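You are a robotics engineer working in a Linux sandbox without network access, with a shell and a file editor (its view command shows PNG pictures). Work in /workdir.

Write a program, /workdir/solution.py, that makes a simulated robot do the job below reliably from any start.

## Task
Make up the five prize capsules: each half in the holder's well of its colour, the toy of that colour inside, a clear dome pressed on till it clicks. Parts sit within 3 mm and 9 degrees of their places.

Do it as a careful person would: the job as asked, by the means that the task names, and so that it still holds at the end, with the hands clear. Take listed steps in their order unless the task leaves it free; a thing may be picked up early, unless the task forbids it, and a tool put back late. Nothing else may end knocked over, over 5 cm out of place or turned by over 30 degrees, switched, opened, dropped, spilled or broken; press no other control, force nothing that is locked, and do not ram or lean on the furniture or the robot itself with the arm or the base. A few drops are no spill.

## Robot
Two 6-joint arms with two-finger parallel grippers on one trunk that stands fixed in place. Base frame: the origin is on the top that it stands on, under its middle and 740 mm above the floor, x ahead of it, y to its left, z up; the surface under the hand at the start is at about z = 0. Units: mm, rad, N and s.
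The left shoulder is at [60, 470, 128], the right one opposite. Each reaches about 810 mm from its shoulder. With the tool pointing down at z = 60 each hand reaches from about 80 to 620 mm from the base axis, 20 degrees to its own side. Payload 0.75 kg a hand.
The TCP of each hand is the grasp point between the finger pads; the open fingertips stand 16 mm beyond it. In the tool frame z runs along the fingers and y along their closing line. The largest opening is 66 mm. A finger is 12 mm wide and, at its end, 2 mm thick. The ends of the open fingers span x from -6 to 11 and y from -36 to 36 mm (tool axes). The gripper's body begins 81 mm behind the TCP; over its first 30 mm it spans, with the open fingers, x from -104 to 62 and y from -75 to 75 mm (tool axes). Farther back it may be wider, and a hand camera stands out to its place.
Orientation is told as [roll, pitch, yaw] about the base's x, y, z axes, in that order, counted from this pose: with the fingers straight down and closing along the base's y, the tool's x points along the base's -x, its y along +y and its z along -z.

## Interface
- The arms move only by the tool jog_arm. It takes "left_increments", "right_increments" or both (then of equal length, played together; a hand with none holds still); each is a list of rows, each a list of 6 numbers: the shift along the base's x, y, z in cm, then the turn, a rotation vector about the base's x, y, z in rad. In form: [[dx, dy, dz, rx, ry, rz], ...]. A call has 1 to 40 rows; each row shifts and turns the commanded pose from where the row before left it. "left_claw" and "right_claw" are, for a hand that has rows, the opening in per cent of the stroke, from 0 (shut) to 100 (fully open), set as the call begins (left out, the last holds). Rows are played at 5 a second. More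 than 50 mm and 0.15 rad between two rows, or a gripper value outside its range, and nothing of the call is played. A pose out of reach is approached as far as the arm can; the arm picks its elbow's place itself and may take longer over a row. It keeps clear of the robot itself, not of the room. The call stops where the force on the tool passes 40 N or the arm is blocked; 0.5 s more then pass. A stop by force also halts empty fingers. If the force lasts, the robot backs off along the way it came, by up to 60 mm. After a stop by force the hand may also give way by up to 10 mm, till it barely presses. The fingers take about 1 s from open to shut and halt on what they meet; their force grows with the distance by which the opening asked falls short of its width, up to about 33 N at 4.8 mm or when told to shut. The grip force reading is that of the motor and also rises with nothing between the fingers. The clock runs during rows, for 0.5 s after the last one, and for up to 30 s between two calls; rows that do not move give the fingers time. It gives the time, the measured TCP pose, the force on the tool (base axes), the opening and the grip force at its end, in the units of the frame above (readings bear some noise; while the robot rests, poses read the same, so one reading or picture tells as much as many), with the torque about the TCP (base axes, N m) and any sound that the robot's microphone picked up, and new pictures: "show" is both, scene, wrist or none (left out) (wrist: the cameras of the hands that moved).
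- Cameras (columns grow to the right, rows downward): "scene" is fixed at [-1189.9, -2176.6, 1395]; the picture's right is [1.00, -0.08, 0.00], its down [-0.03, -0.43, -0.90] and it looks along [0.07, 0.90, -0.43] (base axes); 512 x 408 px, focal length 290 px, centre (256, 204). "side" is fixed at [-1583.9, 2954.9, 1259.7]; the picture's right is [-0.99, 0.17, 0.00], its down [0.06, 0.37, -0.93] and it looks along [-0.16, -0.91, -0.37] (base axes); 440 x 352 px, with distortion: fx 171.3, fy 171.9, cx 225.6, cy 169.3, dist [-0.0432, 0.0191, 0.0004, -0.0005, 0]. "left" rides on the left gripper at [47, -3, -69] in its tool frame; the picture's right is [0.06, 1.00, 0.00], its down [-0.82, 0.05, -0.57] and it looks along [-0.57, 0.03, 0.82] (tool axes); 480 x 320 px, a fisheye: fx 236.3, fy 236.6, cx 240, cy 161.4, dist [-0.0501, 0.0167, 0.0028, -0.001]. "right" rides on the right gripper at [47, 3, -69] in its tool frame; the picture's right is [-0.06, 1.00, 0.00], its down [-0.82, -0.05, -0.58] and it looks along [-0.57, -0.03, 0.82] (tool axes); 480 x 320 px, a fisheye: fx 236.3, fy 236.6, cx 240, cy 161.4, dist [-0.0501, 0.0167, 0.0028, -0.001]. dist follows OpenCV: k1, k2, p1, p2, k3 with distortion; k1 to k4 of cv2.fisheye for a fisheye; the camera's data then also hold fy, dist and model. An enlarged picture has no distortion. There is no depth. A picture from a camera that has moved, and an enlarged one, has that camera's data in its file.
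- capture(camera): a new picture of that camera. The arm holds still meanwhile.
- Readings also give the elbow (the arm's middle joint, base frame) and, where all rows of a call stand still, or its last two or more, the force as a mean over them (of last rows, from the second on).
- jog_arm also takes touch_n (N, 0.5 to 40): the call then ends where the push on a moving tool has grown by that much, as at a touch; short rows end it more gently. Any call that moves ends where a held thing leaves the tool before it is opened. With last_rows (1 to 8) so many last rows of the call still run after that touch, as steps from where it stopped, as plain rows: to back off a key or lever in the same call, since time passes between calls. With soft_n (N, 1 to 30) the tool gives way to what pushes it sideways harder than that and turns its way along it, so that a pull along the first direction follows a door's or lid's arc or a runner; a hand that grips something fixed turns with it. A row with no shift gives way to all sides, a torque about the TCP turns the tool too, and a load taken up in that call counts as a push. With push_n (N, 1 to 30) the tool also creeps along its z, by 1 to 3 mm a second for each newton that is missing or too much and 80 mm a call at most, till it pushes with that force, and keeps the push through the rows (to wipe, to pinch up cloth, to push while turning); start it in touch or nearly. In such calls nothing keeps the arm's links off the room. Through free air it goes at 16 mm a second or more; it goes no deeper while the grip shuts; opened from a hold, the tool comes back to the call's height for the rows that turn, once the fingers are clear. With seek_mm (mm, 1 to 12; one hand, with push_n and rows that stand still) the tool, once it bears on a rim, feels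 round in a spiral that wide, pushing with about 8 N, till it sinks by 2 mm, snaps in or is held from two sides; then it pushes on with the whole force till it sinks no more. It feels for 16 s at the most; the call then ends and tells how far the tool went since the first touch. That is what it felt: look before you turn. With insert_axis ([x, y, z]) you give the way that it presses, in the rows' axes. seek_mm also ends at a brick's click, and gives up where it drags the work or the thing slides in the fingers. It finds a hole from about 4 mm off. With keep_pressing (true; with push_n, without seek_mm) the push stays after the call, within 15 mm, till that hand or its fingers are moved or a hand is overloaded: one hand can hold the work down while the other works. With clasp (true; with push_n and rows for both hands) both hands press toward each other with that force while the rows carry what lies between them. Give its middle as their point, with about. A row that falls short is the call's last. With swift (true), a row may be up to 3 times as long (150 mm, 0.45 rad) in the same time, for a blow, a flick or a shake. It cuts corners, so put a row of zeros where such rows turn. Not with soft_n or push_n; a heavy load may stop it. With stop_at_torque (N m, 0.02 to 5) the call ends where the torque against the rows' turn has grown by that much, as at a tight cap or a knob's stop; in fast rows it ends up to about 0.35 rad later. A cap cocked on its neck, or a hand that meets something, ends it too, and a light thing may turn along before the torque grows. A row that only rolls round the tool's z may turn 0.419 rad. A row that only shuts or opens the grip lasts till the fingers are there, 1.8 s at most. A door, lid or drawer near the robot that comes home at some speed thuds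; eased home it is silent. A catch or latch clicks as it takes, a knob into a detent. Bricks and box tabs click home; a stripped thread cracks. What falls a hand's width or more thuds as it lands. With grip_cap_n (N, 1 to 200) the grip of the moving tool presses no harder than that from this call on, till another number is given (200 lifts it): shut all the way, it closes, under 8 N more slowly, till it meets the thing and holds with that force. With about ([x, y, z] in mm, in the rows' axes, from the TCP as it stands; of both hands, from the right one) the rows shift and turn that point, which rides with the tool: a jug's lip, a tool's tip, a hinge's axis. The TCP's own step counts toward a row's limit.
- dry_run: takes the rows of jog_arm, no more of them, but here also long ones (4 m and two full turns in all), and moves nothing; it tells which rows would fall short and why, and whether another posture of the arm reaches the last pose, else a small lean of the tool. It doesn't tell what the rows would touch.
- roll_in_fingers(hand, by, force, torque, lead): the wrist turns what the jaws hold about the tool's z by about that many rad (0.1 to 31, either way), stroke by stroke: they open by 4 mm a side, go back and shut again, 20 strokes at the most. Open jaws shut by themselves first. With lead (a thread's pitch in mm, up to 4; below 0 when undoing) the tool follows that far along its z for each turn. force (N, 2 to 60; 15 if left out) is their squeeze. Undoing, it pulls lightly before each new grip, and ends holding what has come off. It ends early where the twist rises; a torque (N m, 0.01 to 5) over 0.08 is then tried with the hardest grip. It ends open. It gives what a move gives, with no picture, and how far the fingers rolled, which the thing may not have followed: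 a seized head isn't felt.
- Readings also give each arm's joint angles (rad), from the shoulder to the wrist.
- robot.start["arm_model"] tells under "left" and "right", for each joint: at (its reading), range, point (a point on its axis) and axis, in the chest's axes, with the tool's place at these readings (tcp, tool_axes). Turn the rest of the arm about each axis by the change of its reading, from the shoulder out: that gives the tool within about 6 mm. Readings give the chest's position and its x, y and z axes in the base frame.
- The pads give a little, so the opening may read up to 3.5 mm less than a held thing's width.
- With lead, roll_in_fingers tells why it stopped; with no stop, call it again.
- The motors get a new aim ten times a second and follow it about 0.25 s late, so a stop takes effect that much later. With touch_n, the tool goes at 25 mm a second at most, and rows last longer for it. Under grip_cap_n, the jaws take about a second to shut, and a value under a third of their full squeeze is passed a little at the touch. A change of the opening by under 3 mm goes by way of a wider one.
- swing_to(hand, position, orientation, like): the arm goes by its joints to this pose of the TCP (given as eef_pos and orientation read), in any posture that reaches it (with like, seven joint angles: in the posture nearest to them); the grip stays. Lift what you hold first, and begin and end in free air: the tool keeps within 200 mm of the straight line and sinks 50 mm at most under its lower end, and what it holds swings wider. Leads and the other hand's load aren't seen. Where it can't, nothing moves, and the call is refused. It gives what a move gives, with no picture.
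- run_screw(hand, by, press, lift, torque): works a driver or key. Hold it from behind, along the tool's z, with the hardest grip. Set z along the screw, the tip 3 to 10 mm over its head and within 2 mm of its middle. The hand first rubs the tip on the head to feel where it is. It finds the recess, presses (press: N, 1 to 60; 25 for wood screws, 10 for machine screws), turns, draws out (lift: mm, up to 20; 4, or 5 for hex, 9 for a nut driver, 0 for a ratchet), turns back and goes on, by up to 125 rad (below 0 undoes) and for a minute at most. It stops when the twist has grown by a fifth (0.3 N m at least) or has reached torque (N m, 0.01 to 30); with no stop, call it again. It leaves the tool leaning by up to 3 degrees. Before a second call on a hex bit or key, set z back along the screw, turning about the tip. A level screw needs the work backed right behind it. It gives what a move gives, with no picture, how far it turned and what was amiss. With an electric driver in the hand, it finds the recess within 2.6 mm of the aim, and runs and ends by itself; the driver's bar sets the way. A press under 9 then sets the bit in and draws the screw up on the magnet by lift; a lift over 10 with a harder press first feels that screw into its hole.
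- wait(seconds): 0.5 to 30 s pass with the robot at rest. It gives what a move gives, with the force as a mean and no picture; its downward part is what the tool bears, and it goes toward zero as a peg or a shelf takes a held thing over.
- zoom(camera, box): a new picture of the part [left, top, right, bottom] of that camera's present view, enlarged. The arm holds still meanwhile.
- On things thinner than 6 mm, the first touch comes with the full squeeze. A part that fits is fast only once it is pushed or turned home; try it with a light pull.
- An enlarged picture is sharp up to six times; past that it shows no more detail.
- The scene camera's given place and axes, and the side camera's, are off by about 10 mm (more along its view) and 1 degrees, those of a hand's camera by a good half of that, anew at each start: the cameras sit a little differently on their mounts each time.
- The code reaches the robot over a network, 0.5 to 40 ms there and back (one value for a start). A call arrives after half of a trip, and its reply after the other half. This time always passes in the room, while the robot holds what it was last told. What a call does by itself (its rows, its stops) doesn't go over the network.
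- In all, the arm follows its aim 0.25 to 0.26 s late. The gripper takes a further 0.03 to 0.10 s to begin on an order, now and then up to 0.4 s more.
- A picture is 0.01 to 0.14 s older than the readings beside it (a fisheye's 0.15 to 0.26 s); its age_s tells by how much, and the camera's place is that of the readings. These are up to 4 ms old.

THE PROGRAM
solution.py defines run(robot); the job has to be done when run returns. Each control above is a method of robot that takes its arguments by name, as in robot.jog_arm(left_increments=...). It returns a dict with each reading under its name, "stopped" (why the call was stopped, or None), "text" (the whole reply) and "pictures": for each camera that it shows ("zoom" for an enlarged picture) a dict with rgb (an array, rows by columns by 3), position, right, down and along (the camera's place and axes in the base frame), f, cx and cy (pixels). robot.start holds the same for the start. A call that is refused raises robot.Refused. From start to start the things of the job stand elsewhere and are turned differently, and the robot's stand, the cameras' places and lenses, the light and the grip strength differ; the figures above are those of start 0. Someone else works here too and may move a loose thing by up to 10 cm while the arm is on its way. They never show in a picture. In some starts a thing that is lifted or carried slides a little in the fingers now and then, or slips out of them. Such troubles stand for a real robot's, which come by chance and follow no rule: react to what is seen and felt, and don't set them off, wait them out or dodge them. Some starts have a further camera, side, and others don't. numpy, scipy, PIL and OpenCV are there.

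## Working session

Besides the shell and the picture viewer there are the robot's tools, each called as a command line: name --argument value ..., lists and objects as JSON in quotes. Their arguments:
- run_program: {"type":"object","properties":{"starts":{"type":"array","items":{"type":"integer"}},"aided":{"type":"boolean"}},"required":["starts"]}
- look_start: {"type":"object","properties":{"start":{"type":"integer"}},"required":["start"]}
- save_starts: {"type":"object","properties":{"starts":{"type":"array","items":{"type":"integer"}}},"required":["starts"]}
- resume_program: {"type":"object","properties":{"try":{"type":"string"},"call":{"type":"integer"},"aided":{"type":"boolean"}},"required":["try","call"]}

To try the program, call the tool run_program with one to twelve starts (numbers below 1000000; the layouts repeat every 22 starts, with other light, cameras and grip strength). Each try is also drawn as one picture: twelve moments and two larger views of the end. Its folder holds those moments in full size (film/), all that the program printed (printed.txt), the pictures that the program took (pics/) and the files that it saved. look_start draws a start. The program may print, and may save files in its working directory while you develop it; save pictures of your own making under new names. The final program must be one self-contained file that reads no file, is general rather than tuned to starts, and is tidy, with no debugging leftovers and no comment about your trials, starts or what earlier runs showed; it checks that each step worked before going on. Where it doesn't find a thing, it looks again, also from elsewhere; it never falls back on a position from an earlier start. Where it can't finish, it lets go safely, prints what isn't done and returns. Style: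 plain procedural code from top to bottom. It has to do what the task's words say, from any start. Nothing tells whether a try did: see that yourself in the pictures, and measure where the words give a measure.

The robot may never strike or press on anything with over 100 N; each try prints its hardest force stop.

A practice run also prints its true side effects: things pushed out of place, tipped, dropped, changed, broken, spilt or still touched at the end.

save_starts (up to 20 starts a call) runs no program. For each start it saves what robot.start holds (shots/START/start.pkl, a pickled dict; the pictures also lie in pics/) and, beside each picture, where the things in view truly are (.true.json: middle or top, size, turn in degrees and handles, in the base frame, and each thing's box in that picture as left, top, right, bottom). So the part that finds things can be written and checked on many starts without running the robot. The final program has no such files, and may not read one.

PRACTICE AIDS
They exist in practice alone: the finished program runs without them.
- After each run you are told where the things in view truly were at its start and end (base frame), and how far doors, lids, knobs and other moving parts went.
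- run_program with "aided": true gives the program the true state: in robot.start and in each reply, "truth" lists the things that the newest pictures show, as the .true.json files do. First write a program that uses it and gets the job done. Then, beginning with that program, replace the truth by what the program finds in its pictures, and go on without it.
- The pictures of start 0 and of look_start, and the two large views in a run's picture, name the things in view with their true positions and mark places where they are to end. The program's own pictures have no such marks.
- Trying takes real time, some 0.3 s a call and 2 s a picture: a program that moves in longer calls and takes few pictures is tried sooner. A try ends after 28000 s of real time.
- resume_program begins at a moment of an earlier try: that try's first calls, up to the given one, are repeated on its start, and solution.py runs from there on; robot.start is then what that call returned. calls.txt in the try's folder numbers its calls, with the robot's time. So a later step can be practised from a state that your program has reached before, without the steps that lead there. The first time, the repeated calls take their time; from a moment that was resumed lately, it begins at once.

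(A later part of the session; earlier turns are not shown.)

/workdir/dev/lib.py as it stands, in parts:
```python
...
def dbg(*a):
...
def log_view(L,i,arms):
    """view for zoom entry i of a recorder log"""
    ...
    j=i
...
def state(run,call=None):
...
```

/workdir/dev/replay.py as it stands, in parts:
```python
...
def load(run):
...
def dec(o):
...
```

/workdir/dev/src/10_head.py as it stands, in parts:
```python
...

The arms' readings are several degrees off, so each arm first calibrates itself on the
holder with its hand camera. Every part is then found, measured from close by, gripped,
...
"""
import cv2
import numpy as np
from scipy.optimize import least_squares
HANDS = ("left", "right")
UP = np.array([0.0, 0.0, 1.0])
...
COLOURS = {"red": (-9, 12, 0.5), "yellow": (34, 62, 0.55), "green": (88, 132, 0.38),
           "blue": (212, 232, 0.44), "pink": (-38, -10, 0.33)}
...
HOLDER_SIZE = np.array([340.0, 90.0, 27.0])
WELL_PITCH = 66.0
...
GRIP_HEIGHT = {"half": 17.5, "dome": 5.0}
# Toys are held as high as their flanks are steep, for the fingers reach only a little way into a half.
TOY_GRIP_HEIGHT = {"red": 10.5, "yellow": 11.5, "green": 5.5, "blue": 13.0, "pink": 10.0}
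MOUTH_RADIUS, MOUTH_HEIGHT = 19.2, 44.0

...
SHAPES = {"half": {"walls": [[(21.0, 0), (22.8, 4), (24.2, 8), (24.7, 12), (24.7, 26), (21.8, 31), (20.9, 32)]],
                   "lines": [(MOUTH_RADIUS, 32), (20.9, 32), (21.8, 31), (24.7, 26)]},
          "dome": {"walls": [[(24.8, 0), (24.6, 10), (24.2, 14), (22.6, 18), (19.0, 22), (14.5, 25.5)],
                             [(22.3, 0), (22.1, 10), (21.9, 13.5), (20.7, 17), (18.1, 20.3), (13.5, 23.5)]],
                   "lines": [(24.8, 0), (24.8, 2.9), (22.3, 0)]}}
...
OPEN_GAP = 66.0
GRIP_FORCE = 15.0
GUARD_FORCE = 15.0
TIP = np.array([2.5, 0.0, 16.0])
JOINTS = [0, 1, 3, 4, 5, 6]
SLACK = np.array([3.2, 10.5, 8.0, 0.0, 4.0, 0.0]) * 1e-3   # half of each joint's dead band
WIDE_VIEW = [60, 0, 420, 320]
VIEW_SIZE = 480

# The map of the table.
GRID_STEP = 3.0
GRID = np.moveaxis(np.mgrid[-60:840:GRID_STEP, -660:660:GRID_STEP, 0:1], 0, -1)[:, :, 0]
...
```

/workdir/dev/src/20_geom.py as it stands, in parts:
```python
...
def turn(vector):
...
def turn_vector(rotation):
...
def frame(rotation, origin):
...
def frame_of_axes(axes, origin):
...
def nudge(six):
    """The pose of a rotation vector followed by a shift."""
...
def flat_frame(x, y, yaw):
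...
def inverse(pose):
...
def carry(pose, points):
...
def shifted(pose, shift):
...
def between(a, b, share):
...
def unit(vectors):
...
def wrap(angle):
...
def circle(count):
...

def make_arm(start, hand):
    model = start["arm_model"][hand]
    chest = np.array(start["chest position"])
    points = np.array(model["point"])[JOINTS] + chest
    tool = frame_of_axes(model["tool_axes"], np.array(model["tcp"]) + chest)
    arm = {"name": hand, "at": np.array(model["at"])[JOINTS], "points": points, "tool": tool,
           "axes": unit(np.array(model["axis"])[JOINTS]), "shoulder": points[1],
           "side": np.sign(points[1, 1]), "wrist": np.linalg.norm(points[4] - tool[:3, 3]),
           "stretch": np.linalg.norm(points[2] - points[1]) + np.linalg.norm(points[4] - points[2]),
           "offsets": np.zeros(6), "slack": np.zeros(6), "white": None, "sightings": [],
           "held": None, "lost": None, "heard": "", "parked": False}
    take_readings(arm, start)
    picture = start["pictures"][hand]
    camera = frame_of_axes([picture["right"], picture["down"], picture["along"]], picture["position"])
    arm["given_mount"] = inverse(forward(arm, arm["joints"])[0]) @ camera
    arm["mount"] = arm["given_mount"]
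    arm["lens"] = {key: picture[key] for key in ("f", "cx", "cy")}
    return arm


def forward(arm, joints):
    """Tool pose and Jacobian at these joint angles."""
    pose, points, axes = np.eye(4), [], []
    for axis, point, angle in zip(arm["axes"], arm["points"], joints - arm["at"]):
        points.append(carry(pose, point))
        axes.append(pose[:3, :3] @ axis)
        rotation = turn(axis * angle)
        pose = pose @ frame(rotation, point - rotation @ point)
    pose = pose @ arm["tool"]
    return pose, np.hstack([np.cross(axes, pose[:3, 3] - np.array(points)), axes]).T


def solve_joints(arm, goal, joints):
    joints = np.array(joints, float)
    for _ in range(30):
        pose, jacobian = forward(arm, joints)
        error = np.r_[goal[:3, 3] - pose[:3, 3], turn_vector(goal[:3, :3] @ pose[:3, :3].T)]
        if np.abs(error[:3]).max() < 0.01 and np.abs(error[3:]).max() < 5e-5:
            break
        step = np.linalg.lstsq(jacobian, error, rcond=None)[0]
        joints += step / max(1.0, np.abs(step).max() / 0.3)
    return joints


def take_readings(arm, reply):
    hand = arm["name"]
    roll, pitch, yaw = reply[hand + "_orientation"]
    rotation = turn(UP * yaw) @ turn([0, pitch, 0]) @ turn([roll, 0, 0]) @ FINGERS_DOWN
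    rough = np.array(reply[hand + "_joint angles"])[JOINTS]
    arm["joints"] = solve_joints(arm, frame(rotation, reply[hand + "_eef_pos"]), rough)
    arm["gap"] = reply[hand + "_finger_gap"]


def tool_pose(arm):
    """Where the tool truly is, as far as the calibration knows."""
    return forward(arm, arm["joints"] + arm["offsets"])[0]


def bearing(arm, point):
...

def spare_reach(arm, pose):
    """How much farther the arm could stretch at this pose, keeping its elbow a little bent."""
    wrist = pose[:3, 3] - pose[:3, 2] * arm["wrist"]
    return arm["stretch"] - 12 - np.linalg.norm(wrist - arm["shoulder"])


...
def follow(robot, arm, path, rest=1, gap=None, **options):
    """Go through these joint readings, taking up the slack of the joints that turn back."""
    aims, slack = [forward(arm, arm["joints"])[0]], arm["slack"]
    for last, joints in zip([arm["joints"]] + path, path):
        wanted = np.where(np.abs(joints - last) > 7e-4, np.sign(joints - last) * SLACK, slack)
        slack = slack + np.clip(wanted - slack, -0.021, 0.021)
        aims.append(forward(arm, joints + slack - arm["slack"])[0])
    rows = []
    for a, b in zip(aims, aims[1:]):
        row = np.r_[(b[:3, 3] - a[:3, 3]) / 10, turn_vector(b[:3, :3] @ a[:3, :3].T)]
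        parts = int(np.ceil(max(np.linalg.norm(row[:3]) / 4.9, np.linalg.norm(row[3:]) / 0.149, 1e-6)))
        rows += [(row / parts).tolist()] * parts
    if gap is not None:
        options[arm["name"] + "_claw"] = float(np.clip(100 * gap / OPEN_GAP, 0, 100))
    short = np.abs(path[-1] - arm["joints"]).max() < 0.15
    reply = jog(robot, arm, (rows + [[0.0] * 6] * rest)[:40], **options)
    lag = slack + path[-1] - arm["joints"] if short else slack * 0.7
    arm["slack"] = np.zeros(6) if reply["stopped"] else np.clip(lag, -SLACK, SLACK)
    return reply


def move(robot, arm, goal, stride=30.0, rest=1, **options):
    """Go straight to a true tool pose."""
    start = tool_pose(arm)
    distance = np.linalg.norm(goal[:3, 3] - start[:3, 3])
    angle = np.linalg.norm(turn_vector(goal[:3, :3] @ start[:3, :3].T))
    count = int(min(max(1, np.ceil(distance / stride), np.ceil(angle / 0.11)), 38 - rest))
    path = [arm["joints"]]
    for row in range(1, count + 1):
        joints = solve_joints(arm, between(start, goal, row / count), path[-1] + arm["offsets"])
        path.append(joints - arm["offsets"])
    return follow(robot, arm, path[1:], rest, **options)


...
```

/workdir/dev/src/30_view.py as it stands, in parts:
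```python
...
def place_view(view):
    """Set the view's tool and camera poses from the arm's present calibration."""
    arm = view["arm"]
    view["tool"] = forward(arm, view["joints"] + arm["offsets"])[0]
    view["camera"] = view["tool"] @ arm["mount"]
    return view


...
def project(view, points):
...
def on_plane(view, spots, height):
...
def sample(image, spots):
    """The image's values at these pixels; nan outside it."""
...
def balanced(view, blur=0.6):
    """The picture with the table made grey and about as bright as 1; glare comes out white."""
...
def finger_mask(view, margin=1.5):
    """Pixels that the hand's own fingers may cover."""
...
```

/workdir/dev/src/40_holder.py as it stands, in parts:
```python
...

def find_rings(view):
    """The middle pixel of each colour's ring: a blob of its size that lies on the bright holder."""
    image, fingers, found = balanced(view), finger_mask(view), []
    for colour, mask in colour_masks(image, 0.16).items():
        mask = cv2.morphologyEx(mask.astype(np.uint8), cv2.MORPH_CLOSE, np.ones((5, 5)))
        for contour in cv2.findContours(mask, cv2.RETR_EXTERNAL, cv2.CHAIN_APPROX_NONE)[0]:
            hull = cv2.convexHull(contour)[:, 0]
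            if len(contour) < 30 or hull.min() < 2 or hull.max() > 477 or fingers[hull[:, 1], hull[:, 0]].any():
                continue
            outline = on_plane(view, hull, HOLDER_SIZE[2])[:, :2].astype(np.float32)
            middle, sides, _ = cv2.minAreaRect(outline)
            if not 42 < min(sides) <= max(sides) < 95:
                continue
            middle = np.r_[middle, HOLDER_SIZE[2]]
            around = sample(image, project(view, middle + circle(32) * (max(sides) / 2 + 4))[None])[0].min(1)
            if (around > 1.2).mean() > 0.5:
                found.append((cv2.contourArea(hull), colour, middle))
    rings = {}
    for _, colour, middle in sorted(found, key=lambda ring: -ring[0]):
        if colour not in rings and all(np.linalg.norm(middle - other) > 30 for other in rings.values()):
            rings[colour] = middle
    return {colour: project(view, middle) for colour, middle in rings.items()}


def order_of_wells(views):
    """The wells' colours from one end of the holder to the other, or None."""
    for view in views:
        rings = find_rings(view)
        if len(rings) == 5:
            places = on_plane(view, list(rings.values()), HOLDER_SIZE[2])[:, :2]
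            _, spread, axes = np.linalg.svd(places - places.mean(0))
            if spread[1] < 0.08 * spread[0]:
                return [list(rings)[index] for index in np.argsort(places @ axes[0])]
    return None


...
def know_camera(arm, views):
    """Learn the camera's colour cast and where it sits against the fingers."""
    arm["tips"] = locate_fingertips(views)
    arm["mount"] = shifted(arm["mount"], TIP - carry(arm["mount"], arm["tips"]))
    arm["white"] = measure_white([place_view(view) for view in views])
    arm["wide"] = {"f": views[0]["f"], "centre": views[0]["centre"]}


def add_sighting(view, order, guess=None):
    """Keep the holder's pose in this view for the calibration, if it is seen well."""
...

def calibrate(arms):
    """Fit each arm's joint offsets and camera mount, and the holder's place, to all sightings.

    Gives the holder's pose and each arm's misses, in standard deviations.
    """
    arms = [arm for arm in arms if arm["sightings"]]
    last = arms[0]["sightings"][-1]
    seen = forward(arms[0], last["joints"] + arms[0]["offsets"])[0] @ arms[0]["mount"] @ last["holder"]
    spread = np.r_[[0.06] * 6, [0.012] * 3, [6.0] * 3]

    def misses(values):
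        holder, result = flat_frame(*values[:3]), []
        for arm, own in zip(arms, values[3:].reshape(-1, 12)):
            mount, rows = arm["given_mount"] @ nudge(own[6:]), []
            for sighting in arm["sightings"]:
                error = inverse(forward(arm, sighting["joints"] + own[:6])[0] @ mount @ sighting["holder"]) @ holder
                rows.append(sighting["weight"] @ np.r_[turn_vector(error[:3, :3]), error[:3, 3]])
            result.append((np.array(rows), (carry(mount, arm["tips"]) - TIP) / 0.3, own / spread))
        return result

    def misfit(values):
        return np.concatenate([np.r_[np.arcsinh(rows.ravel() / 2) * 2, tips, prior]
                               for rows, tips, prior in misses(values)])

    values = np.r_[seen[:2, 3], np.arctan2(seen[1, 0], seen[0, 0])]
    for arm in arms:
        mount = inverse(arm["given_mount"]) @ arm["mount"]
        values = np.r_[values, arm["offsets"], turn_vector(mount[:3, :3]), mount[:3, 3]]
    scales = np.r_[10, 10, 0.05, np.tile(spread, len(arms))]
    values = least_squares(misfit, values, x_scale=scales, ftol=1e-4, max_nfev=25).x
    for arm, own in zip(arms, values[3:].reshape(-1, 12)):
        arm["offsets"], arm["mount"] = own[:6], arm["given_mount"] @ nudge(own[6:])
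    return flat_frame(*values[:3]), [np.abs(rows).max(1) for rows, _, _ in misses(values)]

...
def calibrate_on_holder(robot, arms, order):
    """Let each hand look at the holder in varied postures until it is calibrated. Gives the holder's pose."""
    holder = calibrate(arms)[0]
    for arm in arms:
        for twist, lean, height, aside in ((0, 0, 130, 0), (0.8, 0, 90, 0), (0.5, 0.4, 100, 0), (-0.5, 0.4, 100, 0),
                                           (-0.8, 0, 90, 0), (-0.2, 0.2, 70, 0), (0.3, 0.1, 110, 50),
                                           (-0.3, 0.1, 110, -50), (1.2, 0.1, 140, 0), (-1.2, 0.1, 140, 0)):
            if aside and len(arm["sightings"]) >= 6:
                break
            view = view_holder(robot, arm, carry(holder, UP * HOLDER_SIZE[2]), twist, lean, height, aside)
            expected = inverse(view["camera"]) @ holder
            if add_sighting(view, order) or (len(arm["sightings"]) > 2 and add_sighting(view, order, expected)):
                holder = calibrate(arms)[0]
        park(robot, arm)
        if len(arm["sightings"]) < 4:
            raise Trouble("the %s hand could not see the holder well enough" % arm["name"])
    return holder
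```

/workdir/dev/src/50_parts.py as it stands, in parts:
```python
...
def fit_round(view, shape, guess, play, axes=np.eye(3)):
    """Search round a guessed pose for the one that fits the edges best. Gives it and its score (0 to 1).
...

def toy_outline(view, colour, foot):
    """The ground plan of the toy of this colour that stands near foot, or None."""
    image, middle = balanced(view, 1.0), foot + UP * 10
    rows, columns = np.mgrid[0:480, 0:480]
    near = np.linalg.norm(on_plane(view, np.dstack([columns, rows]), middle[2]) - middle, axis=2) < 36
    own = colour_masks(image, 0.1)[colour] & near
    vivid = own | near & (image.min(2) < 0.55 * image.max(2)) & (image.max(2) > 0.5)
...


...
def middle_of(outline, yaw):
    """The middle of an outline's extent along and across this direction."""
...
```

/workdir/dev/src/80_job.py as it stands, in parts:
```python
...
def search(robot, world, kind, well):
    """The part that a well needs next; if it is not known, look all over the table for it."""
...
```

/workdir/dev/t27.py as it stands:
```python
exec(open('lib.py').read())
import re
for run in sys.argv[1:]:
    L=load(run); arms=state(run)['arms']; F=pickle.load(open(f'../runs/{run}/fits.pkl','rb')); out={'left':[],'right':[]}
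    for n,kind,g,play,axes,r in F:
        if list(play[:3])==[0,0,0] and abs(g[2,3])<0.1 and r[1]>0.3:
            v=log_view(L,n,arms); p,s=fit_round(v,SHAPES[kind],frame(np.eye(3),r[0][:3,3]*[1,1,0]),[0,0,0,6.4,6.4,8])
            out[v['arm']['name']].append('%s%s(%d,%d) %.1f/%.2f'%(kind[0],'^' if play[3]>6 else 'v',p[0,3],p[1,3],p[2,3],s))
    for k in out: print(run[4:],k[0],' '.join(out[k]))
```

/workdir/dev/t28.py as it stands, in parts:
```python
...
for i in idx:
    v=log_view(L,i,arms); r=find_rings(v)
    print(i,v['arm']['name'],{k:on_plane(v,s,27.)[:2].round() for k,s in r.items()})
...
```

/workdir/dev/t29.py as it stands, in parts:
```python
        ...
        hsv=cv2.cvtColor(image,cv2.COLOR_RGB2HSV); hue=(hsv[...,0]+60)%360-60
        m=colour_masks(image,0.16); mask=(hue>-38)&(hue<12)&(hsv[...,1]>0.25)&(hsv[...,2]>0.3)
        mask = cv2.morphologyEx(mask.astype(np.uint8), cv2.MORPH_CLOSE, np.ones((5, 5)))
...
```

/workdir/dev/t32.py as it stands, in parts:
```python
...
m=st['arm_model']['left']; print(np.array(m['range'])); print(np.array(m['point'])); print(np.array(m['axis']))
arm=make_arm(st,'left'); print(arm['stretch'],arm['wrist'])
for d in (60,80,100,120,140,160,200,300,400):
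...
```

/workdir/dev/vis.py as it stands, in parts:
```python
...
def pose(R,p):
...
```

```bash
cd /workdir/dev && cat > t35.py <<'E'
exec(open('lib.py').read())
import os
def data(run):
    fn=f'/tmp/fl_{run}.pkl'
    if os.path.exists(fn): return pickle.load(open(fn,'rb'))
    L=load(run); W=state(run); arms=W['arms']; F=pickle.load(open(f'../runs/{run}/fits.pkl','rb')); out={'left':[],'right':[]}
    for n,kind,g,play,axes,r in F:
        if list(play[:3])==[0,0,0] and abs(g[2,3])<0.1 and r[1]>0.35:
            v=log_view(L,n,arms); p,s=fit_round(v,SHAPES[kind],frame(np.eye(3),r[0][:3,3]*[1,1,0]),[0,0,0,6.4,6.4,8])
            tr=[t for t in (v['truth'] or []) if kind in t['name'] and np.hypot(*(t['centre']-p[:3,3])[:2])<20]
            if tr and tr[0]['foot_top_z'][0]==0: out[v['arm']['name']].append((v['joints'],carry(inverse(v['camera']),p[:3,3]),np.array(tr[0]['centre'])*[1,1,0],play[3]>6))
    pickle.dump((W,out),open(fn,'wb')); return W,out
def pose_of(arm,q,e,mode):
    q=q+e[:6]
    if 'c' in mode:
        p,J=forward(arm,q); w=p[:3,3]-p[:3,2]*150
        q=q+np.r_[0,e[14]*J[2,1]/400,e[15]*J[2,2]/300,0,0,0]
    if 's' in mode: q=q+e[16:22]*(q-[0,.2,1.7,0,1.2,0])
    p=forward(arm,q)[0]
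    if 't' in mode:
        R=turn([e[12],e[13],0]); f=arm['points'][0]; p=frame(R,f-R@f)@p
    return p
spread=np.r_[[0.06]*6,[0.012]*3,[6.]*3,0.01,0.01,0.02,0.02,[0.02]*6]
def fit(W,fl,mode,use):
    arms=W['arms']; H=W['holder']
    def res(v):
        holder=flat_frame(*v[:3]); out=[]
        for arm,e in zip(arms,v[3:].reshape(2,-1)):
            m=arm['given_mount']@nudge(e[6:12])
            for s in arm['sightings']:
                er=inverse(pose_of(arm,s['joints'],e,mode)@m@s['holder'])@holder
                out.append(np.arcsinh(s['weight']@np.r_[turn_vector(er[:3,:3]),er[:3,3]]/2)*2)
            if use: out.append([carry(pose_of(arm,q,e,mode)@m,l)[2]/0.8 for q,l,t,far in fl[arm['name']] if far])
            out+=[(carry(m,arm['tips'])-TIP)/0.3,e/spread]
        return np.concatenate(out)
    v=np.r_[H[:2,3],np.arctan2(H[1,0],H[0,0])]
    for arm in arms:
        m=inverse(arm['given_mount'])@arm['mount']; v=np.r_[v,arm['offsets'],turn_vector(m[:3,:3]),m[:3,3],np.zeros(10)]
    f=least_squares(res,v,x_scale=np.r_[10,10,.05,spread,spread],ftol=1e-3,max_nfev=8); v=f.x; E=[]
    for arm,e in zip(arms,v[3:].reshape(2,-1)):
        m=arm['given_mount']@nudge(e[6:12])
        E+=[carry(pose_of(arm,q,e,mode)@m,l)-t for q,l,t,far in fl[arm['name']]]
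    E=np.array(E); return f.cost,np.sqrt((E[:,:2]**2).sum(1).mean()),E[:,2].std(),np.abs(E[:,2]).max(),v[3:].reshape(2,-1)
for run in sys.argv[1:]:
    W,fl=data(run)
    for mode,use in (('',0),('',1),('t',0),('t',1),('c',1),('s',1),('tc',1)):
        r=fit(W,fl,mode,use); print(run[4:],'%3s'%mode,use,'cost %.0f xy %.1f z %.1f max %.1f'%r[:4],(r[4][:,12:16]*1000).round().ravel() if mode in('t','c','tc') else '')
E
time python3 t35.py 016_start11 016_start5 016_start6 016_start8
```

```text
start11     0 cost 28 xy 2.1 z 2.1 max 6.6 
start11     1 cost 85 xy 2.4 z 1.9 max 5.5 
start11   t 0 cost 16 xy 2.6 z 0.5 max 1.4 [ 5.  1. -0.  0.  0. 16.  0.  0.]
start11   t 1 cost 18 xy 2.4 z 0.4 max 1.1 [ 3.  0. -0. -0. -2. 16.  0.  0.]
start11   c 1 cost 84 xy 2.2 z 1.8 max 5.3 [-0.  0. -0.  3. -0. -0. -3.  0.]
start11   s 1 cost 78 xy 2.3 z 1.7 max 4.5 
start11  tc 1 cost 18 xy 2.5 z 0.4 max 1.0 [ 4.  1.  1.  2. -2. 16.  1. -0.]
start5     0 cost 16 xy 2.0 z 1.1 max 2.6 
start5     1 cost 25 xy 2.3 z 1.1 max 2.5 
start5   t 0 cost 9 xy 1.9 z 0.5 max 1.4 [-3.  3.  0.  0.  1.  9.  0.  0.]
start5   t 1 cost 12 xy 1.9 z 0.4 max 1.2 [-3.  2. -0. -0. -3. 11.  0.  0.]
start5   c 1 cost 23 xy 2.5 z 1.0 max 2.3 [-0.  0.  1.  5. -0. -0.  4.  2.]
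start5   s 1 cost 21 xy 2.1 z 1.0 max 2.2 
start5  tc 1 cost 11 xy 2.1 z 0.4 max 1.2 [-2.  3.  0.  3. -3. 11.  1.  2.]
start6     0 cost 30 xy 7.5 z 1.4 max 3.6 
start6     1 cost 43 xy 7.4 z 1.3 max 3.5 
start6   t 0 cost 15 xy 7.4 z 0.6 max 2.0 [-3.  3.  0. -0.  2. 16.  0.  0.]
start6   t 1 cost 19 xy 7.7 z 0.6 max 1.1 [ 5.  5. -0. -0. -5. 16.  0.  0.]
start6   c 1 cost 43 xy 7.5 z 1.3 max 3.5 [-0.  0.  0. -0. -0.  0.  0.  0.]
start6   s 1 cost 37 xy 7.0 z 1.3 max 3.3 
start6  tc 1 cost 18 xy 7.5 z 0.7 max 1.3 [ 5.  5.  2.  0. -5. 17. -5.  0.]
start8     0 cost 15 xy 3.2 z 1.1 max 3.8 
start8     1 cost 37 xy 3.3 z 1.1 max 3.5 
start8   t 0 cost 11 xy 3.3 z 0.9 max 2.9 [-1. -6. -0.  0. -2. -6.  0.  0.]
start8   t 1 cost 18 xy 3.2 z 0.7 max 1.5 [13.  1. -0.  0. -3. -6.  0.  0.]
start8   c 1 cost 33 xy 2.5 z 1.2 max 3.4 [ 0. -0.  4. -9.  0.  0. -7.  1.]
start8   s 1 cost 30 xy 2.5 z 1.2 max 3.4 
start8  tc 1 cost 16 xy 2.5 z 0.6 max 1.3 [10. -2.  8. -2. -3. -5. -4.  2.]
real	0m47.572s
user	1m3.566s
sys	0m0.886s
```

```bash
cd /workdir/dev && sed -e "s/    return p$/    if 'b' in mode: p=shifted(p,e[16:19]*100)\n    return p/" -e "s/for mode,use in .*/for mode,use in (('t',0),('tb',0),('tb',1)):/" -e "s/(r\[4\]\[:,12:16\]\*1000).round().ravel() if mode in('t','c','tc') else ''/(r[4][:,12:14]*1000).round().ravel(),(r[4][:,16:19]*100).round(1).ravel()/" -e "s/0.01,0.01,0.02,0.02/0.012,0.012,0.02,0.02/" t35.py > t36.py && time python3 t36.py 016_start11 016_start5 016_start6 016_start8 016_start9 016_start10 016_start12 015_start3
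```

```text
start11   t 0 cost 16 xy 2.7 z 0.5 max 1.7 [ 6.  1. -0. 16.] [ 0. -0.  0.  0.  0.  0.]
start11  tb 0 cost 13 xy 2.9 z 0.4 max 1.2 [ 5.  2. -0. 16.] [-0.  -0.1 -1.9  0.   0.1  0.2]
start11  tb 1 cost 15 xy 2.9 z 0.4 max 1.0 [ 4.  1. -3. 17.] [-0.  -0.1 -1.8  0.   0.1 -0.2]
start5   t 0 cost 9 xy 1.9 z 0.4 max 1.4 [-3.  3.  1.  9.] [ 0.  0. -0.  0.  0.  0.]
start5  tb 0 cost 9 xy 1.9 z 0.4 max 1.5 [-2.  3. -0.  9.] [ 0.   0.4 -1.  -0.  -0.4 -0.2]
start5  tb 1 cost 11 xy 1.8 z 0.4 max 1.2 [-2.  3. -4. 12.] [ 0.   0.3 -0.8 -0.  -0.3 -0.3]
start6   t 0 cost 14 xy 7.4 z 0.7 max 2.0 [-3.  3.  2. 17.] [-0.  0.  0.  0.  0.  0.]
start6  tb 0 cost 12 xy 6.9 z 0.6 max 1.9 [-2.  2.  2. 17.] [-0.   0.7 -1.9  0.  -0.7  0.5]
start6  tb 1 cost 16 xy 7.1 z 0.6 max 1.2 [ 5.  5. -6. 17.] [-0.   0.8 -1.7  0.  -0.8  0.7]
start8   t 0 cost 11 xy 3.3 z 0.9 max 3.0 [-1. -6. -2. -6.] [0. 0. 0. 0. 0. 0.]
start8  tb 0 cost 10 xy 3.2 z 0.9 max 3.0 [-2. -6. -1. -6.] [ 0.  -0.7 -0.4 -0.   0.7 -0.1]
start8  tb 1 cost 18 xy 3.2 z 0.7 max 1.6 [14.  1. -2. -6.] [ 0.  -0.4  0.3 -0.   0.4  0.1]
start9   t 0 cost 20 xy 2.3 z 0.5 max 1.6 [-7.  1.  9.  4.] [-0. -0. -0.  0.  0.  0.]
start9  tb 0 cost 14 xy 2.7 z 0.4 max 1.4 [-3.  0.  6.  4.] [-0.   1.8 -2.1  0.  -1.8 -0.3]
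start9  tb 1 cost 16 xy 2.4 z 0.4 max 1.0 [3. 3. 2. 4.] [-0.   1.7 -1.8  0.  -1.7 -0.8]
start10   t 0 cost 11 xy 4.6 z 0.6 max 1.9 [ 2.  0. -2.  8.] [-0.  0. -0.  0.  0.  0.]
start10  tb 0 cost 11 xy 4.5 z 0.6 max 1.8 [ 1.  0. -1.  8.] [ 0.  -0.1  0.6 -0.   0.1 -0.4]
start10  tb 1 cost 12 xy 4.5 z 0.4 max 0.9 [ 2. -0. -7.  6.] [ 0.   0.   0.6 -0.  -0.  -0.5]
start12   t 0 cost 9 xy 1.6 z 0.6 max 1.8 [-4. -7. -0.  1.] [-0. -0.  0.  0.  0.  0.]
start12  tb 0 cost 7 xy 1.5 z 0.6 max 1.7 [-4. -7. -1.  1.] [ 0.   0.1 -1.5 -0.  -0.1 -0.3]
start12  tb 1 cost 11 xy 1.6 z 0.4 max 0.8 [ 2. -5. -7. -2.] [ 0.   0.4 -1.1 -0.  -0.4 -0.2]
start3   t 0 cost 15 xy 7.2 z 0.5 max 1.6 [-6.  6. -1. -4.] [0. 0. 0. 0. 0. 0.]
start3  tb 0 cost 14 xy 7.0 z 0.4 max 1.4 [-6.  6. -1. -4.] [ 0.  -0.2 -1.  -0.   0.2 -0.1]
start3  tb 1 cost 16 xy 6.9 z 0.3 max 0.8 [ 1.  8. -2. -4.] [ 0.  -0.3 -1.2 -0.   0.3 -0.1]
real	0m34.717s
user	0m48.284s
sys	0m1.038s
```

```bash
cd /workdir/runs && for r in 015_start3 016_start*; do [ -f $r/dbg.txt ] && awk -v r=$r '/=========/{k=$4" "$5} /grip_part ->/{e=$NF} /ends_of_held_toy/{l=$NF} /measure_held -> False/{print r,$1,k,e,l}' $r/dbg.txt; done; grep -h TROUBLE 015_start3/dbg.txt 016_start*/dbg.txt | cut -d' ' -f2- | sort | uniq -c; grep -c "is_seated -> False" 016_start*/dbg.txt; cd ../dev; grep -n "90\.\?[0-9]*,-17" ../runs/016_start12/dbg.txt | cut -c1-190 | head -20
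```

```text
016_start10 [345] toy green ends=[-12.1,10.]} None
016_start12 [325] toy red ends=[-14.8,10.8]} [-34.,-23.3]
016_start12 [563] toy pink ends=[-12.2,12.8]} None
016_start5 [234] toy red ends=[-13.1,12.3]} [-34.1,-25.1]
016_start5 [396] toy green ends=[-13.5,3.5]} None
016_start5 [399] toy green ends=[-13.5,3.5]} [-30.9,-4.7]
016_start5 [443] toy blue ends=[-10.3,13.7]} [1.7,33.6]
016_start5 [446] toy blue ends=[-10.3,13.7]} [1.7,33.8]
016_start5 [451] toy blue ends=[-10.3,13.7]} [1.5,33.8]
016_start5 [454] toy blue ends=[-10.3,13.7]} [1.7,33.8]
016_start5 [460] toy blue ends=[-10.3,13.7]} [1.7,33.9]
016_start5 [465] toy blue ends=[-10.3,13.7]} [1.7,33.8]
016_start5 [606] toy pink ends=[-13.1,13.]} [-33.9,-25.1]
016_start5 [615] toy pink ends=[-13.1,13.]} [-33.8,-20.1]
016_start6 [328] toy green ends=[-11.1,8.9]} [-29.,-5.1]
016_start8 [378] toy yellow ends=[-14.5,14.3]} [-34.3,-22.7]
016_start9 [216] toy red ends=None} [-6.9,8.2]
      9 fit_part TROUBLE it could not be lined up with its well
      2 fit_part TROUBLE it has been moved
      6 fit_part TROUBLE it is not between the fingers
     11 fit_part TROUBLE it is not where it was seen
     12 fit_part TROUBLE it slipped out of the fingers
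     10 fit_part TROUBLE the fingers missed it
016_start10/dbg.txt:0
016_start11/dbg.txt:0
016_start12/dbg.txt:0
016_start5/dbg.txt:0
016_start6/dbg.txt:0
016_start7/dbg.txt:0
016_start8/dbg.txt:0
016_start9/dbg.txt:0
13:[79] fit_round -> 0.63 P[90.4,-172.9,15.4]tilt1.1 d [-0.3,0.2,-0.8]
14:[79] fit_round -> 0.63 P[90.4,-172.9,15.4]tilt1.1 d [-0.3,0.2,-0.8]
17:[81] press_down -> 7.00 P[89.8,-175.9,-0.]tilt0.2 [90.,-175.,0.]
20:[84] plan_grip -> [90.,-175.,0.] right lean 0.00 twist 0.00 False 8.00
21:[87] fit_round -> 0.62 P[90.1,-176.2,-0.2]tilt0.0 d [-0.4,-1.2,-0.2]
22:[87] measure_part -> True [90.1,-176.2,-0.] ((half [91.,-177.,16.] 64.00 0))
23:[87] plan_grip -> [90.1,-176.2,-0.] right lean 0.00 twist 0.00 False 8.00
29:[96] fit_round -> 0.64 P[90.5,-174.1,17.]tilt0.6 d [0.1,0.1,0.4]
30:[96] fit_round -> 0.64 P[90.5,-174.1,17.]tilt0.6 d [0.1,0.1,0.4]
32:[98] press_down -> 7.00 P[91.,-175.3,0.5]tilt0.1 [90.,-175.,0.]
35:[101] plan_grip -> [90.,-175.,0.] right lean 0.00 twist 0.00 False 8.00
40:[109] fit_round -> 0.65 P[90.7,-175.1,0.2]tilt0.0 d [-0.4,0.2,0.2]
41:[109] measure_part -> True [90.7,-175.1,0.] ((half [92.,-176.,16.] 65.00 0))
48:[115] press_down -> 7.00 P[90.,-175.2,0.2]tilt0.1 [90.,-175.,0.]
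51:[118] plan_grip -> [90.,-175.,0.] right lean 0.00 twist 0.00 False 8.00
52:[121] fit_round -> 0.63 P[90.,-175.,0.2]tilt0.0 d [-0.4,-1.2,0.2]
53:[121] measure_part -> True [90.,-175.,0.] ((half [91.,-176.,16.] 66.00 0))
54:[121] plan_grip -> [90.,-175.,0.] right lean 0.00 twist 0.00 False 8.00
56:[126] fit_round -> 0.64 P[90.,-174.8,-0.2]tilt0.0 d [0.,0.2,-0.2]
57:[126] measure_part -> True [90.,-174.8,-0.] ((half [91.,-176.,16.] 66.00 0))
```

```bash
cd /workdir/dev && cp -r src src_v1 && python3 - <<'E'
import re
def sub(fn,a,b,n=1):
    s=open(fn).read(); assert s.count(a)>=1,(fn,a); 
    if n==1: assert s.count(a)==1,(fn,a,s.count(a))
    open(fn,'w').write(s.replace(a,b))
def func(fn,name,new):
    s=open(fn).read(); m=re.search(r'^def %s\(.*?(?=^\n\n|\Z)'%name,s,re.S|re.M); assert m,name
    open(fn,'w').write(s[:m.start()]+new.strip('\n')+'\n'+s[m.end():] if new else s[:m.start()]+s[m.end()+2:])
open('edit.py','w').write('''import re
def sub(fn,a,b,n=1):
    fn='/workdir/dev/src/'+[f for f in __import__('os').listdir('/workdir/dev/src') if f.startswith(fn)][0]
    s=open(fn).read(); assert s.count(a)>=1,(fn,a)
    if n==1: assert s.count(a)==1,(fn,a,s.count(a))
    open(fn,'w').write(s.replace(a,b))
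def func(name,new):
    import glob
    for fn in glob.glob('/workdir/dev/src/[1-8]*.py'):
        s=open(fn).read(); m=re.search(r'^def %s\\(.*?(?=^\\n\\n|\\Z)'%name,s,re.S|re.M)
        if m:
            open(fn,'w').write(s[:m.start()]+new.strip('\\n')+'\\n'+s[m.end():] if new else s[:m.start()]+s[m.end()+2:]); return
    raise Exception(name)
''')
E
python3 - <<'E'
exec(open('/workdir/dev/edit.py').read())
sub('10','import cv2\n','from itertools import combinations, permutations\n\nimport cv2\n')
sub('10','''# Toys are held as high as their flanks are steep, for the fingers reach only a little way into a half.
TOY_GRIP_HEIGHT = {"red": 10.5, "yellow": 11.5, "green": 5.5, "blue": 13.0, "pink": 10.0}
''','''LOWEST_GRIP = {"half": 12.0, "toy": -np.inf, "dome": 2.0}
# Toys are held as high as their flanks are steep, for the fingers reach only a little way into a half.
TOYS = {"red": "car", "yellow": "duck", "green": "frog", "blue": "die", "pink": "pig"}
TOY_GRIP_HEIGHT = {"car": 10.5, "duck": 11.5, "frog": 5.0, "die": 13.0, "pig": 10.0}
''')
sub('10','GRIP_FORCE = 15.0\n','GRIP_FORCE = {"half": 15.0, "toy": 15.0, "dome": 24.0}\n')
sub('10','WIDE_VIEW =','SAG = 12.0   # how far below its path the hand may pass\nWIDE_VIEW =')
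sub('10','''# The map of the table.
''','''# The robot's stand and its mast, which leans back, as upright cylinders (x, y, radius, top).
STAND = [(0, 0, 50, 52), (0, 0, 38, 105), (-8, 0, 24, 150), (-28, 0, 24, 195), (-50, 0, 24, 240), (-75, 0, 24, 400)]

# The map of the table.
''')
func('between','')
func('make_arm','''
def make_arm(start, hand):
    """An arm's state. It has two chains of joints: as the motors read it, and as it truly stands."""
    model, chest = start["arm_model"][hand], np.array(start["chest position"])
    points = np.array(model["point"])[JOINTS] + chest
    tool = frame_of_axes(model["tool_axes"], np.array(model["tcp"]) + chest)
    chain = {"at": np.array(model["at"])[JOINTS], "points": points, "tool": tool,
             "axes": unit(np.array(model["axis"])[JOINTS])}
    arm = {"name": hand, "read": chain, "true": chain, "errors": np.zeros(18), "shoulder": points[1],
           "side": np.sign(points[1, 1]), "wrist": np.linalg.norm(points[4] - tool[:3, 3]),
           "stretch": np.linalg.norm(points[2] - points[1]) + np.linalg.norm(points[4] - points[2]),
           "slack": np.zeros(6), "sightings": [], "held": None, "lost": None, "heard": "", "parked": False}
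    take_readings(arm, start)
    picture = start["pictures"][hand]
    camera = frame_of_axes([picture["right"], picture["down"], picture["along"]], picture["position"])
    arm["mount"] = arm["given mount"] = inverse(tool_pose(arm)) @ camera
    arm["lens"] = {key: picture[key] for key in ("f", "cx", "cy")}
    return arm


def corrected(arm, errors):
    """The true chain and camera mount, given the errors of the joints, of the arm's foot and of the mount."""
    chain, foot = arm["read"], frame(np.eye(3), arm["shoulder"])
    base = foot @ nudge(errors[6:12]) @ inverse(foot)
    return ({"at": chain["at"] - errors[:6], "points": carry(base, chain["points"]), "tool": base @ chain["tool"],
             "axes": chain["axes"] @ base[:3, :3].T}, arm["given mount"] @ nudge(errors[12:]))
''')
sub('20','def forward(arm, joints):','def forward(chain, joints):')
sub('20','zip(arm["axes"], arm["points"], joints - arm["at"])','zip(chain["axes"], chain["points"], joints - chain["at"])')
sub('20','pose = pose @ arm["tool"]','pose = pose @ chain["tool"]')
sub('20','def solve_joints(arm, goal, joints):','def solve_joints(chain, goal, joints):')
sub('20','pose, jacobian = forward(arm, joints)','pose, jacobian = forward(chain, joints)')
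sub('20','solve_joints(arm, frame(rotation','solve_joints(arm["read"], frame(rotation')
sub('20','return forward(arm, arm["joints"] + arm["offsets"])[0]','return forward(arm["true"], arm["joints"])[0]')
sub('20','def spare_reach(','''def between(arm, a, b, share):
    """A pose on the straight way from a to b, on which the wrist never turns past its ends."""
    headings = [bearing(arm, pose[:3, 3]) for pose in (a, b)]
    twists = [wrap(np.arctan2(-pose[0, 1], pose[1, 1]) - heading) for pose, heading in zip((a, b), headings)]
    spin = UP * (twists[1] - twists[0] + wrap(headings[1] - headings[0]))
    lean = turn_vector(turn(-spin) @ b[:3, :3] @ a[:3, :3].T)
    return frame(turn(spin * share) @ turn(lean * share) @ a[:3, :3], a[:3, 3] + (b[:3, 3] - a[:3, 3]) * share)


def spare_reach(''')
sub('20','[forward(arm, arm["joints"])[0]]','[forward(arm["read"], arm["joints"])[0]]')
sub('20','forward(arm, joints + slack','forward(arm["read"], joints + slack')
func('move','''
def move(robot, arm, goal, stride=30.0, rest=1, **options):
    """Go straight to a true tool pose."""
    start = tool_pose(arm)
    distance = np.linalg.norm(goal[:3, 3] - start[:3, 3])
    angle = 8 * np.linalg.norm(turn_vector(between(arm, start, goal, 1 / 8)[:3, :3] @ start[:3, :3].T))
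    count = int(min(max(1, np.ceil(distance / stride), np.ceil(angle / 0.11)), 38 - rest))
    path = [arm["joints"]]
    for row in range(1, count + 1):
        path.append(solve_joints(arm["true"], between(arm, start, goal, row / count), path[-1]))
    return follow(robot, arm, path[1:], rest, **options)
''')
sub('20','forward(arm, arm["joints"] + arm["offsets"])','forward(arm["true"], arm["joints"])')
sub('30','forward(arm, view["joints"] + arm["offsets"])[0]','forward(arm["true"], view["joints"])[0]')
sub('40','"given_mount"','"given mount"',9)
func('find_rings','''
def find_rings(view):
    """The middle pixel of each colour's ring: a blob of its size that lies on the bright holder."""
    image, fingers, found = balanced(view), finger_mask(view), []
    masks = colour_masks(image, 0.16)
    masks["red"] |= masks.pop("pink")   # a pink ring's edges blend to red
    for colour, mask in masks.items():
        mask = cv2.morphologyEx(mask.astype(np.uint8), cv2.MORPH_CLOSE, np.ones((5, 5)))
        for contour in cv2.findContours(mask, cv2.RETR_EXTERNAL, cv2.CHAIN_APPROX_NONE)[0]:
            hull = cv2.convexHull(contour)[:, 0]
            if len(contour) < 30 or hull.min() < 2 or hull.max() > 477 or fingers[hull[:, 1], hull[:, 0]].any():
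                continue
            middle, sides, _ = cv2.minAreaRect(on_plane(view, hull, HOLDER_SIZE[2])[:, :2].astype(np.float32))
            middle = np.r_[middle, HOLDER_SIZE[2]]
            around = sample(image, project(view, middle + circle(32) * (max(sides) / 2 + 4))[None])[0].min(1)
            if 42 < min(sides) <= max(sides) < 95 and (around > 1.2).mean() > 0.5:
                hue, saturation, _ = hue_planes(image[cv2.fillConvexPoly(np.zeros_like(mask), hull, 1) & mask > 0][None])
                pink = colour == "red" and np.median(hue[saturation >= np.percentile(saturation, 60)]) < -5
                found.append((cv2.contourArea(hull), "pink" if pink else colour, middle))
    rings = {}
    for _, colour, middle in sorted(found, key=lambda ring: -ring[0]):
        if colour not in rings and all(np.linalg.norm(middle - other) > 30 for other in rings.values()):
            rings[colour] = middle
    return {colour: project(view, middle) for colour, middle in rings.items()}
''')
func('colour_masks','''
def hue_planes(image):
    """Hue (degrees, from -60 on), saturation and brightness."""
    hue, saturation, brightness = cv2.split(cv2.cvtColor(np.nan_to_num(image), cv2.COLOR_RGB2HSV))
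    return (hue + 60) % 360 - 60, saturation, brightness


def colour_masks(image, paler=0.0):
    hue, saturation, brightness = hue_planes(image)
    return {name: (hue > low) & (hue < high) & (saturation > least - paler) & (brightness > 0.3)
            for name, (low, high, least) in COLOURS.items()}
''')
func('order_of_wells','''
def order_of_wells(views):
    """The wells' colours from one end of the holder to the other, or None if the views leave that in doubt."""
    gaps = []
    for view in views:
        rings = {colour: on_plane(view, spot, HOLDER_SIZE[2]) for colour, spot in find_rings(view).items()}
        gaps += [(a, b, np.linalg.norm(rings[a] - rings[b]) / WELL_PITCH) for a, b in combinations(rings, 2)]
    orders = sorted((sum(min(abs(abs(order.index(a) - order.index(b)) - gap), 1) for a, b, gap in gaps), order)
                    for order in permutations(COLOURS) if order[0] > order[-1])
    return orders[0][1] if orders[0][0] < orders[1][0] - 1.5 else None
''')
sub('40','''    arm["mount"] = shifted(arm["mount"], TIP - carry(arm["mount"], arm["tips"]))
''','''    arm["errors"][15:] = carry(inverse(arm["given mount"]), TIP) - arm["tips"]
    arm["true"], arm["mount"] = corrected(arm, arm["errors"])
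''')
func('calibrate','''
def calibrate(arms):
    """Fit each arm's errors and the holder's place to all sightings. Gives the holder's pose."""
    arms = [arm for arm in arms if arm["sightings"]]
    last = arms[0]["sightings"][-1]
    seen = forward(arms[0]["true"], last["joints"])[0] @ arms[0]["mount"] @ last["holder"]
    spread = np.r_[[0.06] * 6, 0.012, 0.012, 0.003, [2.0] * 3, [0.012] * 3, [6.0] * 3]

    def misfit(values):
        holder, misses = flat_frame(*values[:3]), []
        for arm, errors in zip(arms, values[3:].reshape(len(arms), -1)):
            chain, mount = corrected(arm, errors)
            for sighting in arm["sightings"]:
                miss = inverse(forward(chain, sighting["joints"])[0] @ mount @ sighting["holder"]) @ holder
                misses.append(2 * np.arcsinh(sighting["weight"] @ np.r_[turn_vector(miss[:3, :3]), miss[:3, 3]] / 2))
            misses += [(carry(mount, arm["tips"]) - TIP) / 0.3, errors / spread]
        return np.concatenate(misses)

    values = np.concatenate([[*seen[:2, 3], np.arctan2(seen[1, 0], seen[0, 0])]] + [arm["errors"] for arm in arms])
    scales = np.r_[10, 10, 0.05, np.tile(spread, len(arms))]
    values = least_squares(misfit, values, x_scale=scales, ftol=1e-3, max_nfev=15).x
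    for arm, errors in zip(arms, values[3:].reshape(len(arms), -1)):
        arm["errors"] = errors
        arm["true"], arm["mount"] = corrected(arm, errors)
    return flat_frame(*values[:3])
''')
sub('40','calibrate(arms)[0]','calibrate(arms)',9)
func('toy_outline','''
def plan_view(view, height):
    """For each pixel, the point that it shows at this height."""
    return on_plane(view, np.dstack(np.mgrid[0:VIEW_SIZE, 0:VIEW_SIZE][::-1]), height)


def toy_outline(view, colour, foot, play):
    """The ground plan of the toy of this colour that stands within play of foot, or None."""
    image, middle = balanced(view, 1.0), foot + UP * 10
    away = np.linalg.norm(plan_view(view, middle[2]) - middle, axis=2)
    masks = colour_masks(image, 0.1)
    own = masks.pop(colour)
    vivid = own | (image.min(2) < 0.55 * image.max(2)) & (image.max(2) > 0.5) & ~np.any(list(masks.values()), 0)
    vivid = cv2.morphologyEx((vivid & (away < 36)).astype(np.uint8), cv2.MORPH_OPEN, np.ones((3, 3)))
    count, labels = cv2.connectedComponents(cv2.dilate(vivid, np.ones((9, 9))))
    if count < 2:
        return None
    blob = (labels == 1 + np.bincount(labels[own & (away < 10 + play)], minlength=count)[1:].argmax()) & (vivid > 0)
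    outline = on_plane(view, cv2.convexHull(np.argwhere(blob)[:, ::-1].astype(np.int32))[:, 0], middle[2])
    sides = cv2.minAreaRect(outline[:, :2].astype(np.float32))[1]
    if own[blob].mean() < 0.4 or away[blob].min() > 10 + play or not 11 < min(sides) <= max(sides) < 46:
        return None
    # Seen slantwise, its height makes it look longer along the line of sight.
    sight = middle - view["camera"][:3, 3]
    way = unit(sight * [1, 1, 0])
    along = outline @ way
    excess = min(8 * np.linalg.norm(sight[:2]) / -sight[2] / np.ptp(along), 0.35)
    return outline - np.outer(along - (along.min() + along.max()) / 2, way) * excess - UP * 10


def line_of_eyes(view, foot):
    """The direction of the line through the frog's two white eyes, or None."""
    places, pale = plan_view(view, foot[2] + 15), balanced(view, 1.0).min(2)
    away = np.linalg.norm((places - foot)[..., :2], axis=2)
    eyes = (away < 15) & (pale > max(0.75 * pale[away < 15].max(initial=0), 1.3 * np.median(pale[away < 32])))
    eyes = cv2.morphologyEx(eyes.astype(np.uint8), cv2.MORPH_OPEN, np.ones((5, 5))) > 0
    if eyes.sum() < 20:
        return None
    spreads, axes = np.linalg.eigh(np.cov(places[eyes][:, :2].T))
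    return np.arctan2(axes[1, 1], axes[0, 1]) if spreads[0] < 2.2 ** 2 and 2.8 ** 2 < spreads[1] < 6 ** 2 else None


def toy_grips(view, colour, outline):
    """The yaws at which the hand can take a toy, each with a cost: across its back, but the frog from nose to tail."""
    flat = outline[:, :2].astype(np.float32)
    moments = cv2.moments(flat)
    yaw, crosswise = np.arctan2(2 * moments["mu11"], moments["mu20"] - moments["mu02"]) / 2, 20.0
    if TOYS[colour] == "die":
        yaw, crosswise = np.radians(cv2.minAreaRect(flat)[2]), 0.0
    elif TOYS[colour] == "frog":
        eyes = line_of_eyes(view, middle_of(outline, 0.0))
        yaw, crosswise = (yaw, 0.0) if eyes is None else (eyes, 15.0)
    return [(yaw, 0.0), (yaw + np.pi / 2, crosswise)]
''')
E
cat >> lib.py <<'E'
_state=state
def state(run,call=None):
    W=_state(run,call)
    for a in W['arms']:
        if 'read' not in a:
            a['read']={k:a[k] for k in ('at','points','axes','tool')}; a['given mount']=a['given_mount']
            m=inverse(a['given_mount'])@a['mount']; a['errors']=np.r_[a['offsets'],np.zeros(6),turn_vector(m[:3,:3]),m[:3,3]]
            a['true'],a['mount']=corrected(a,a['errors']); W['old']=True
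    return W
E
cat > t37.py <<'E'
exec(open('lib.py').read())
import re,time
for run in sys.argv[1:]:
    L=load(run); st=dec(L[0][2]); arms=[make_arm(st,h) for h in HANDS]
    idx=[i for i in range(min(len(L),40)) if L[i][0]=='zoom'][:16]; V=[]
    for a in arms:
        own=[log_view(L,i,arms) for i in idx if L[i][1]['camera']==a['name']]; know_camera(a,own); V+=own
    o=order_of_wells(V); print(run,o,sum(add_sighting(v,o) for v in V) if o else '',end=' ')
    try: W=state(run)
    except Exception: print(); continue
    t=time.time(); H=calibrate(W['arms']); print('cal %.1fs'%(time.time()-t),(H-W['holder'])[:2,3]); out=[]
    for l in open(f'../runs/{run}/dbg.txt').read().split('=========')[1:]:
        if not l.startswith(' toy'): continue
        col=l.split()[1]; m=re.search(r'\[(\d+)\] measure_part -> True (\[.*?\])',l)
        if not m: continue
        v=log_view(L,int(m[1]),W['arms']); p=np.array(eval(m[2])); o=toy_outline(v,col,p,12)
        tr=[t for t in v['truth'] if TOYS[col] in t['name']]
        if o is None or not tr: out.append(TOYS[col]+':none'); continue
        g=toy_grips(v,col,o); out.append('%s:%.0f%s'%(TOYS[col],(np.degrees(g[0][0])-tr[0]['yaw']+45)%(90 if col=='blue' else 180)-45,'?' if col=='green' and g[1][1]==0 else ''))
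    print('   ',' '.join(out))
E
python3 t37.py 015_start3 016_start5 016_start6 016_start7 016_start8 016_start9 016_start10 016_start11 016_start12
```

```text
015_start3 ('red', 'yellow', 'green', 'blue', 'pink') 4 cal 0.7s [0.34 0.08]
    car:-0 duck:1 duck:-10 frog:91 frog:91 frog:90 die:1 pig:-5 pig:1
016_start5 ('red', 'yellow', 'green', 'blue', 'pink') 4 cal 0.7s [-0.04  0.02]
    car:1 car:0 duck:9 duck:1 frog:92 frog:91 frog:90 frog:91 frog:91 die:0 die:0 die:-0 pig:-0 pig:1
016_start6 ('red', 'yellow', 'green', 'blue', 'pink') 3 cal 0.6s [-1.22 -0.16]
    pig:-0 pig:-1 die:1 frog:89 duck:3 duck:0 car:-6 car:-3
016_start7 ('red', 'yellow', 'green', 'blue', 'pink') 4 
016_start8 ('red', 'yellow', 'green', 'blue', 'pink') 3 cal 0.5s [ 0.62 -0.02]
    pig:1 pig:1 pig:1 die:0 frog:90 frog:90 duck:-1 car:1 car:-4 car:-3 car:-2
016_start9 ('red', 'yellow', 'green', 'blue', 'pink') 4 cal 0.8s [-1.83  0.37]
    car:0 car:1 duck:1 frog:90 frog:90 die:0 die:0 die:-0
016_start10 ('red', 'yellow', 'green', 'blue', 'pink') 4 cal 0.6s [ 0.76 -0.29]
    pig:0 pig:-2 pig:1 pig:4 pig:6 pig:7 pig:7 die:0 frog:89 duck:-0 car:-0 car:4 car:5 car:4
016_start11 ('red', 'yellow', 'green', 'blue', 'pink') 4 cal 0.7s [2.5  0.15]
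    car:-2 duck:-7 frog:89 die:-1 die:-1 die:0 die:-1 pig:0
016_start12 ('red', 'yellow', 'green', 'blue', 'pink') 3 cal 0.4s [-0.2  -0.07]
    car:-1 duck:-1 duck:-0 frog:89 frog:89 frog:89 frog:89 frog:89 frog:89 frog:90 die:0 pig:-1
```

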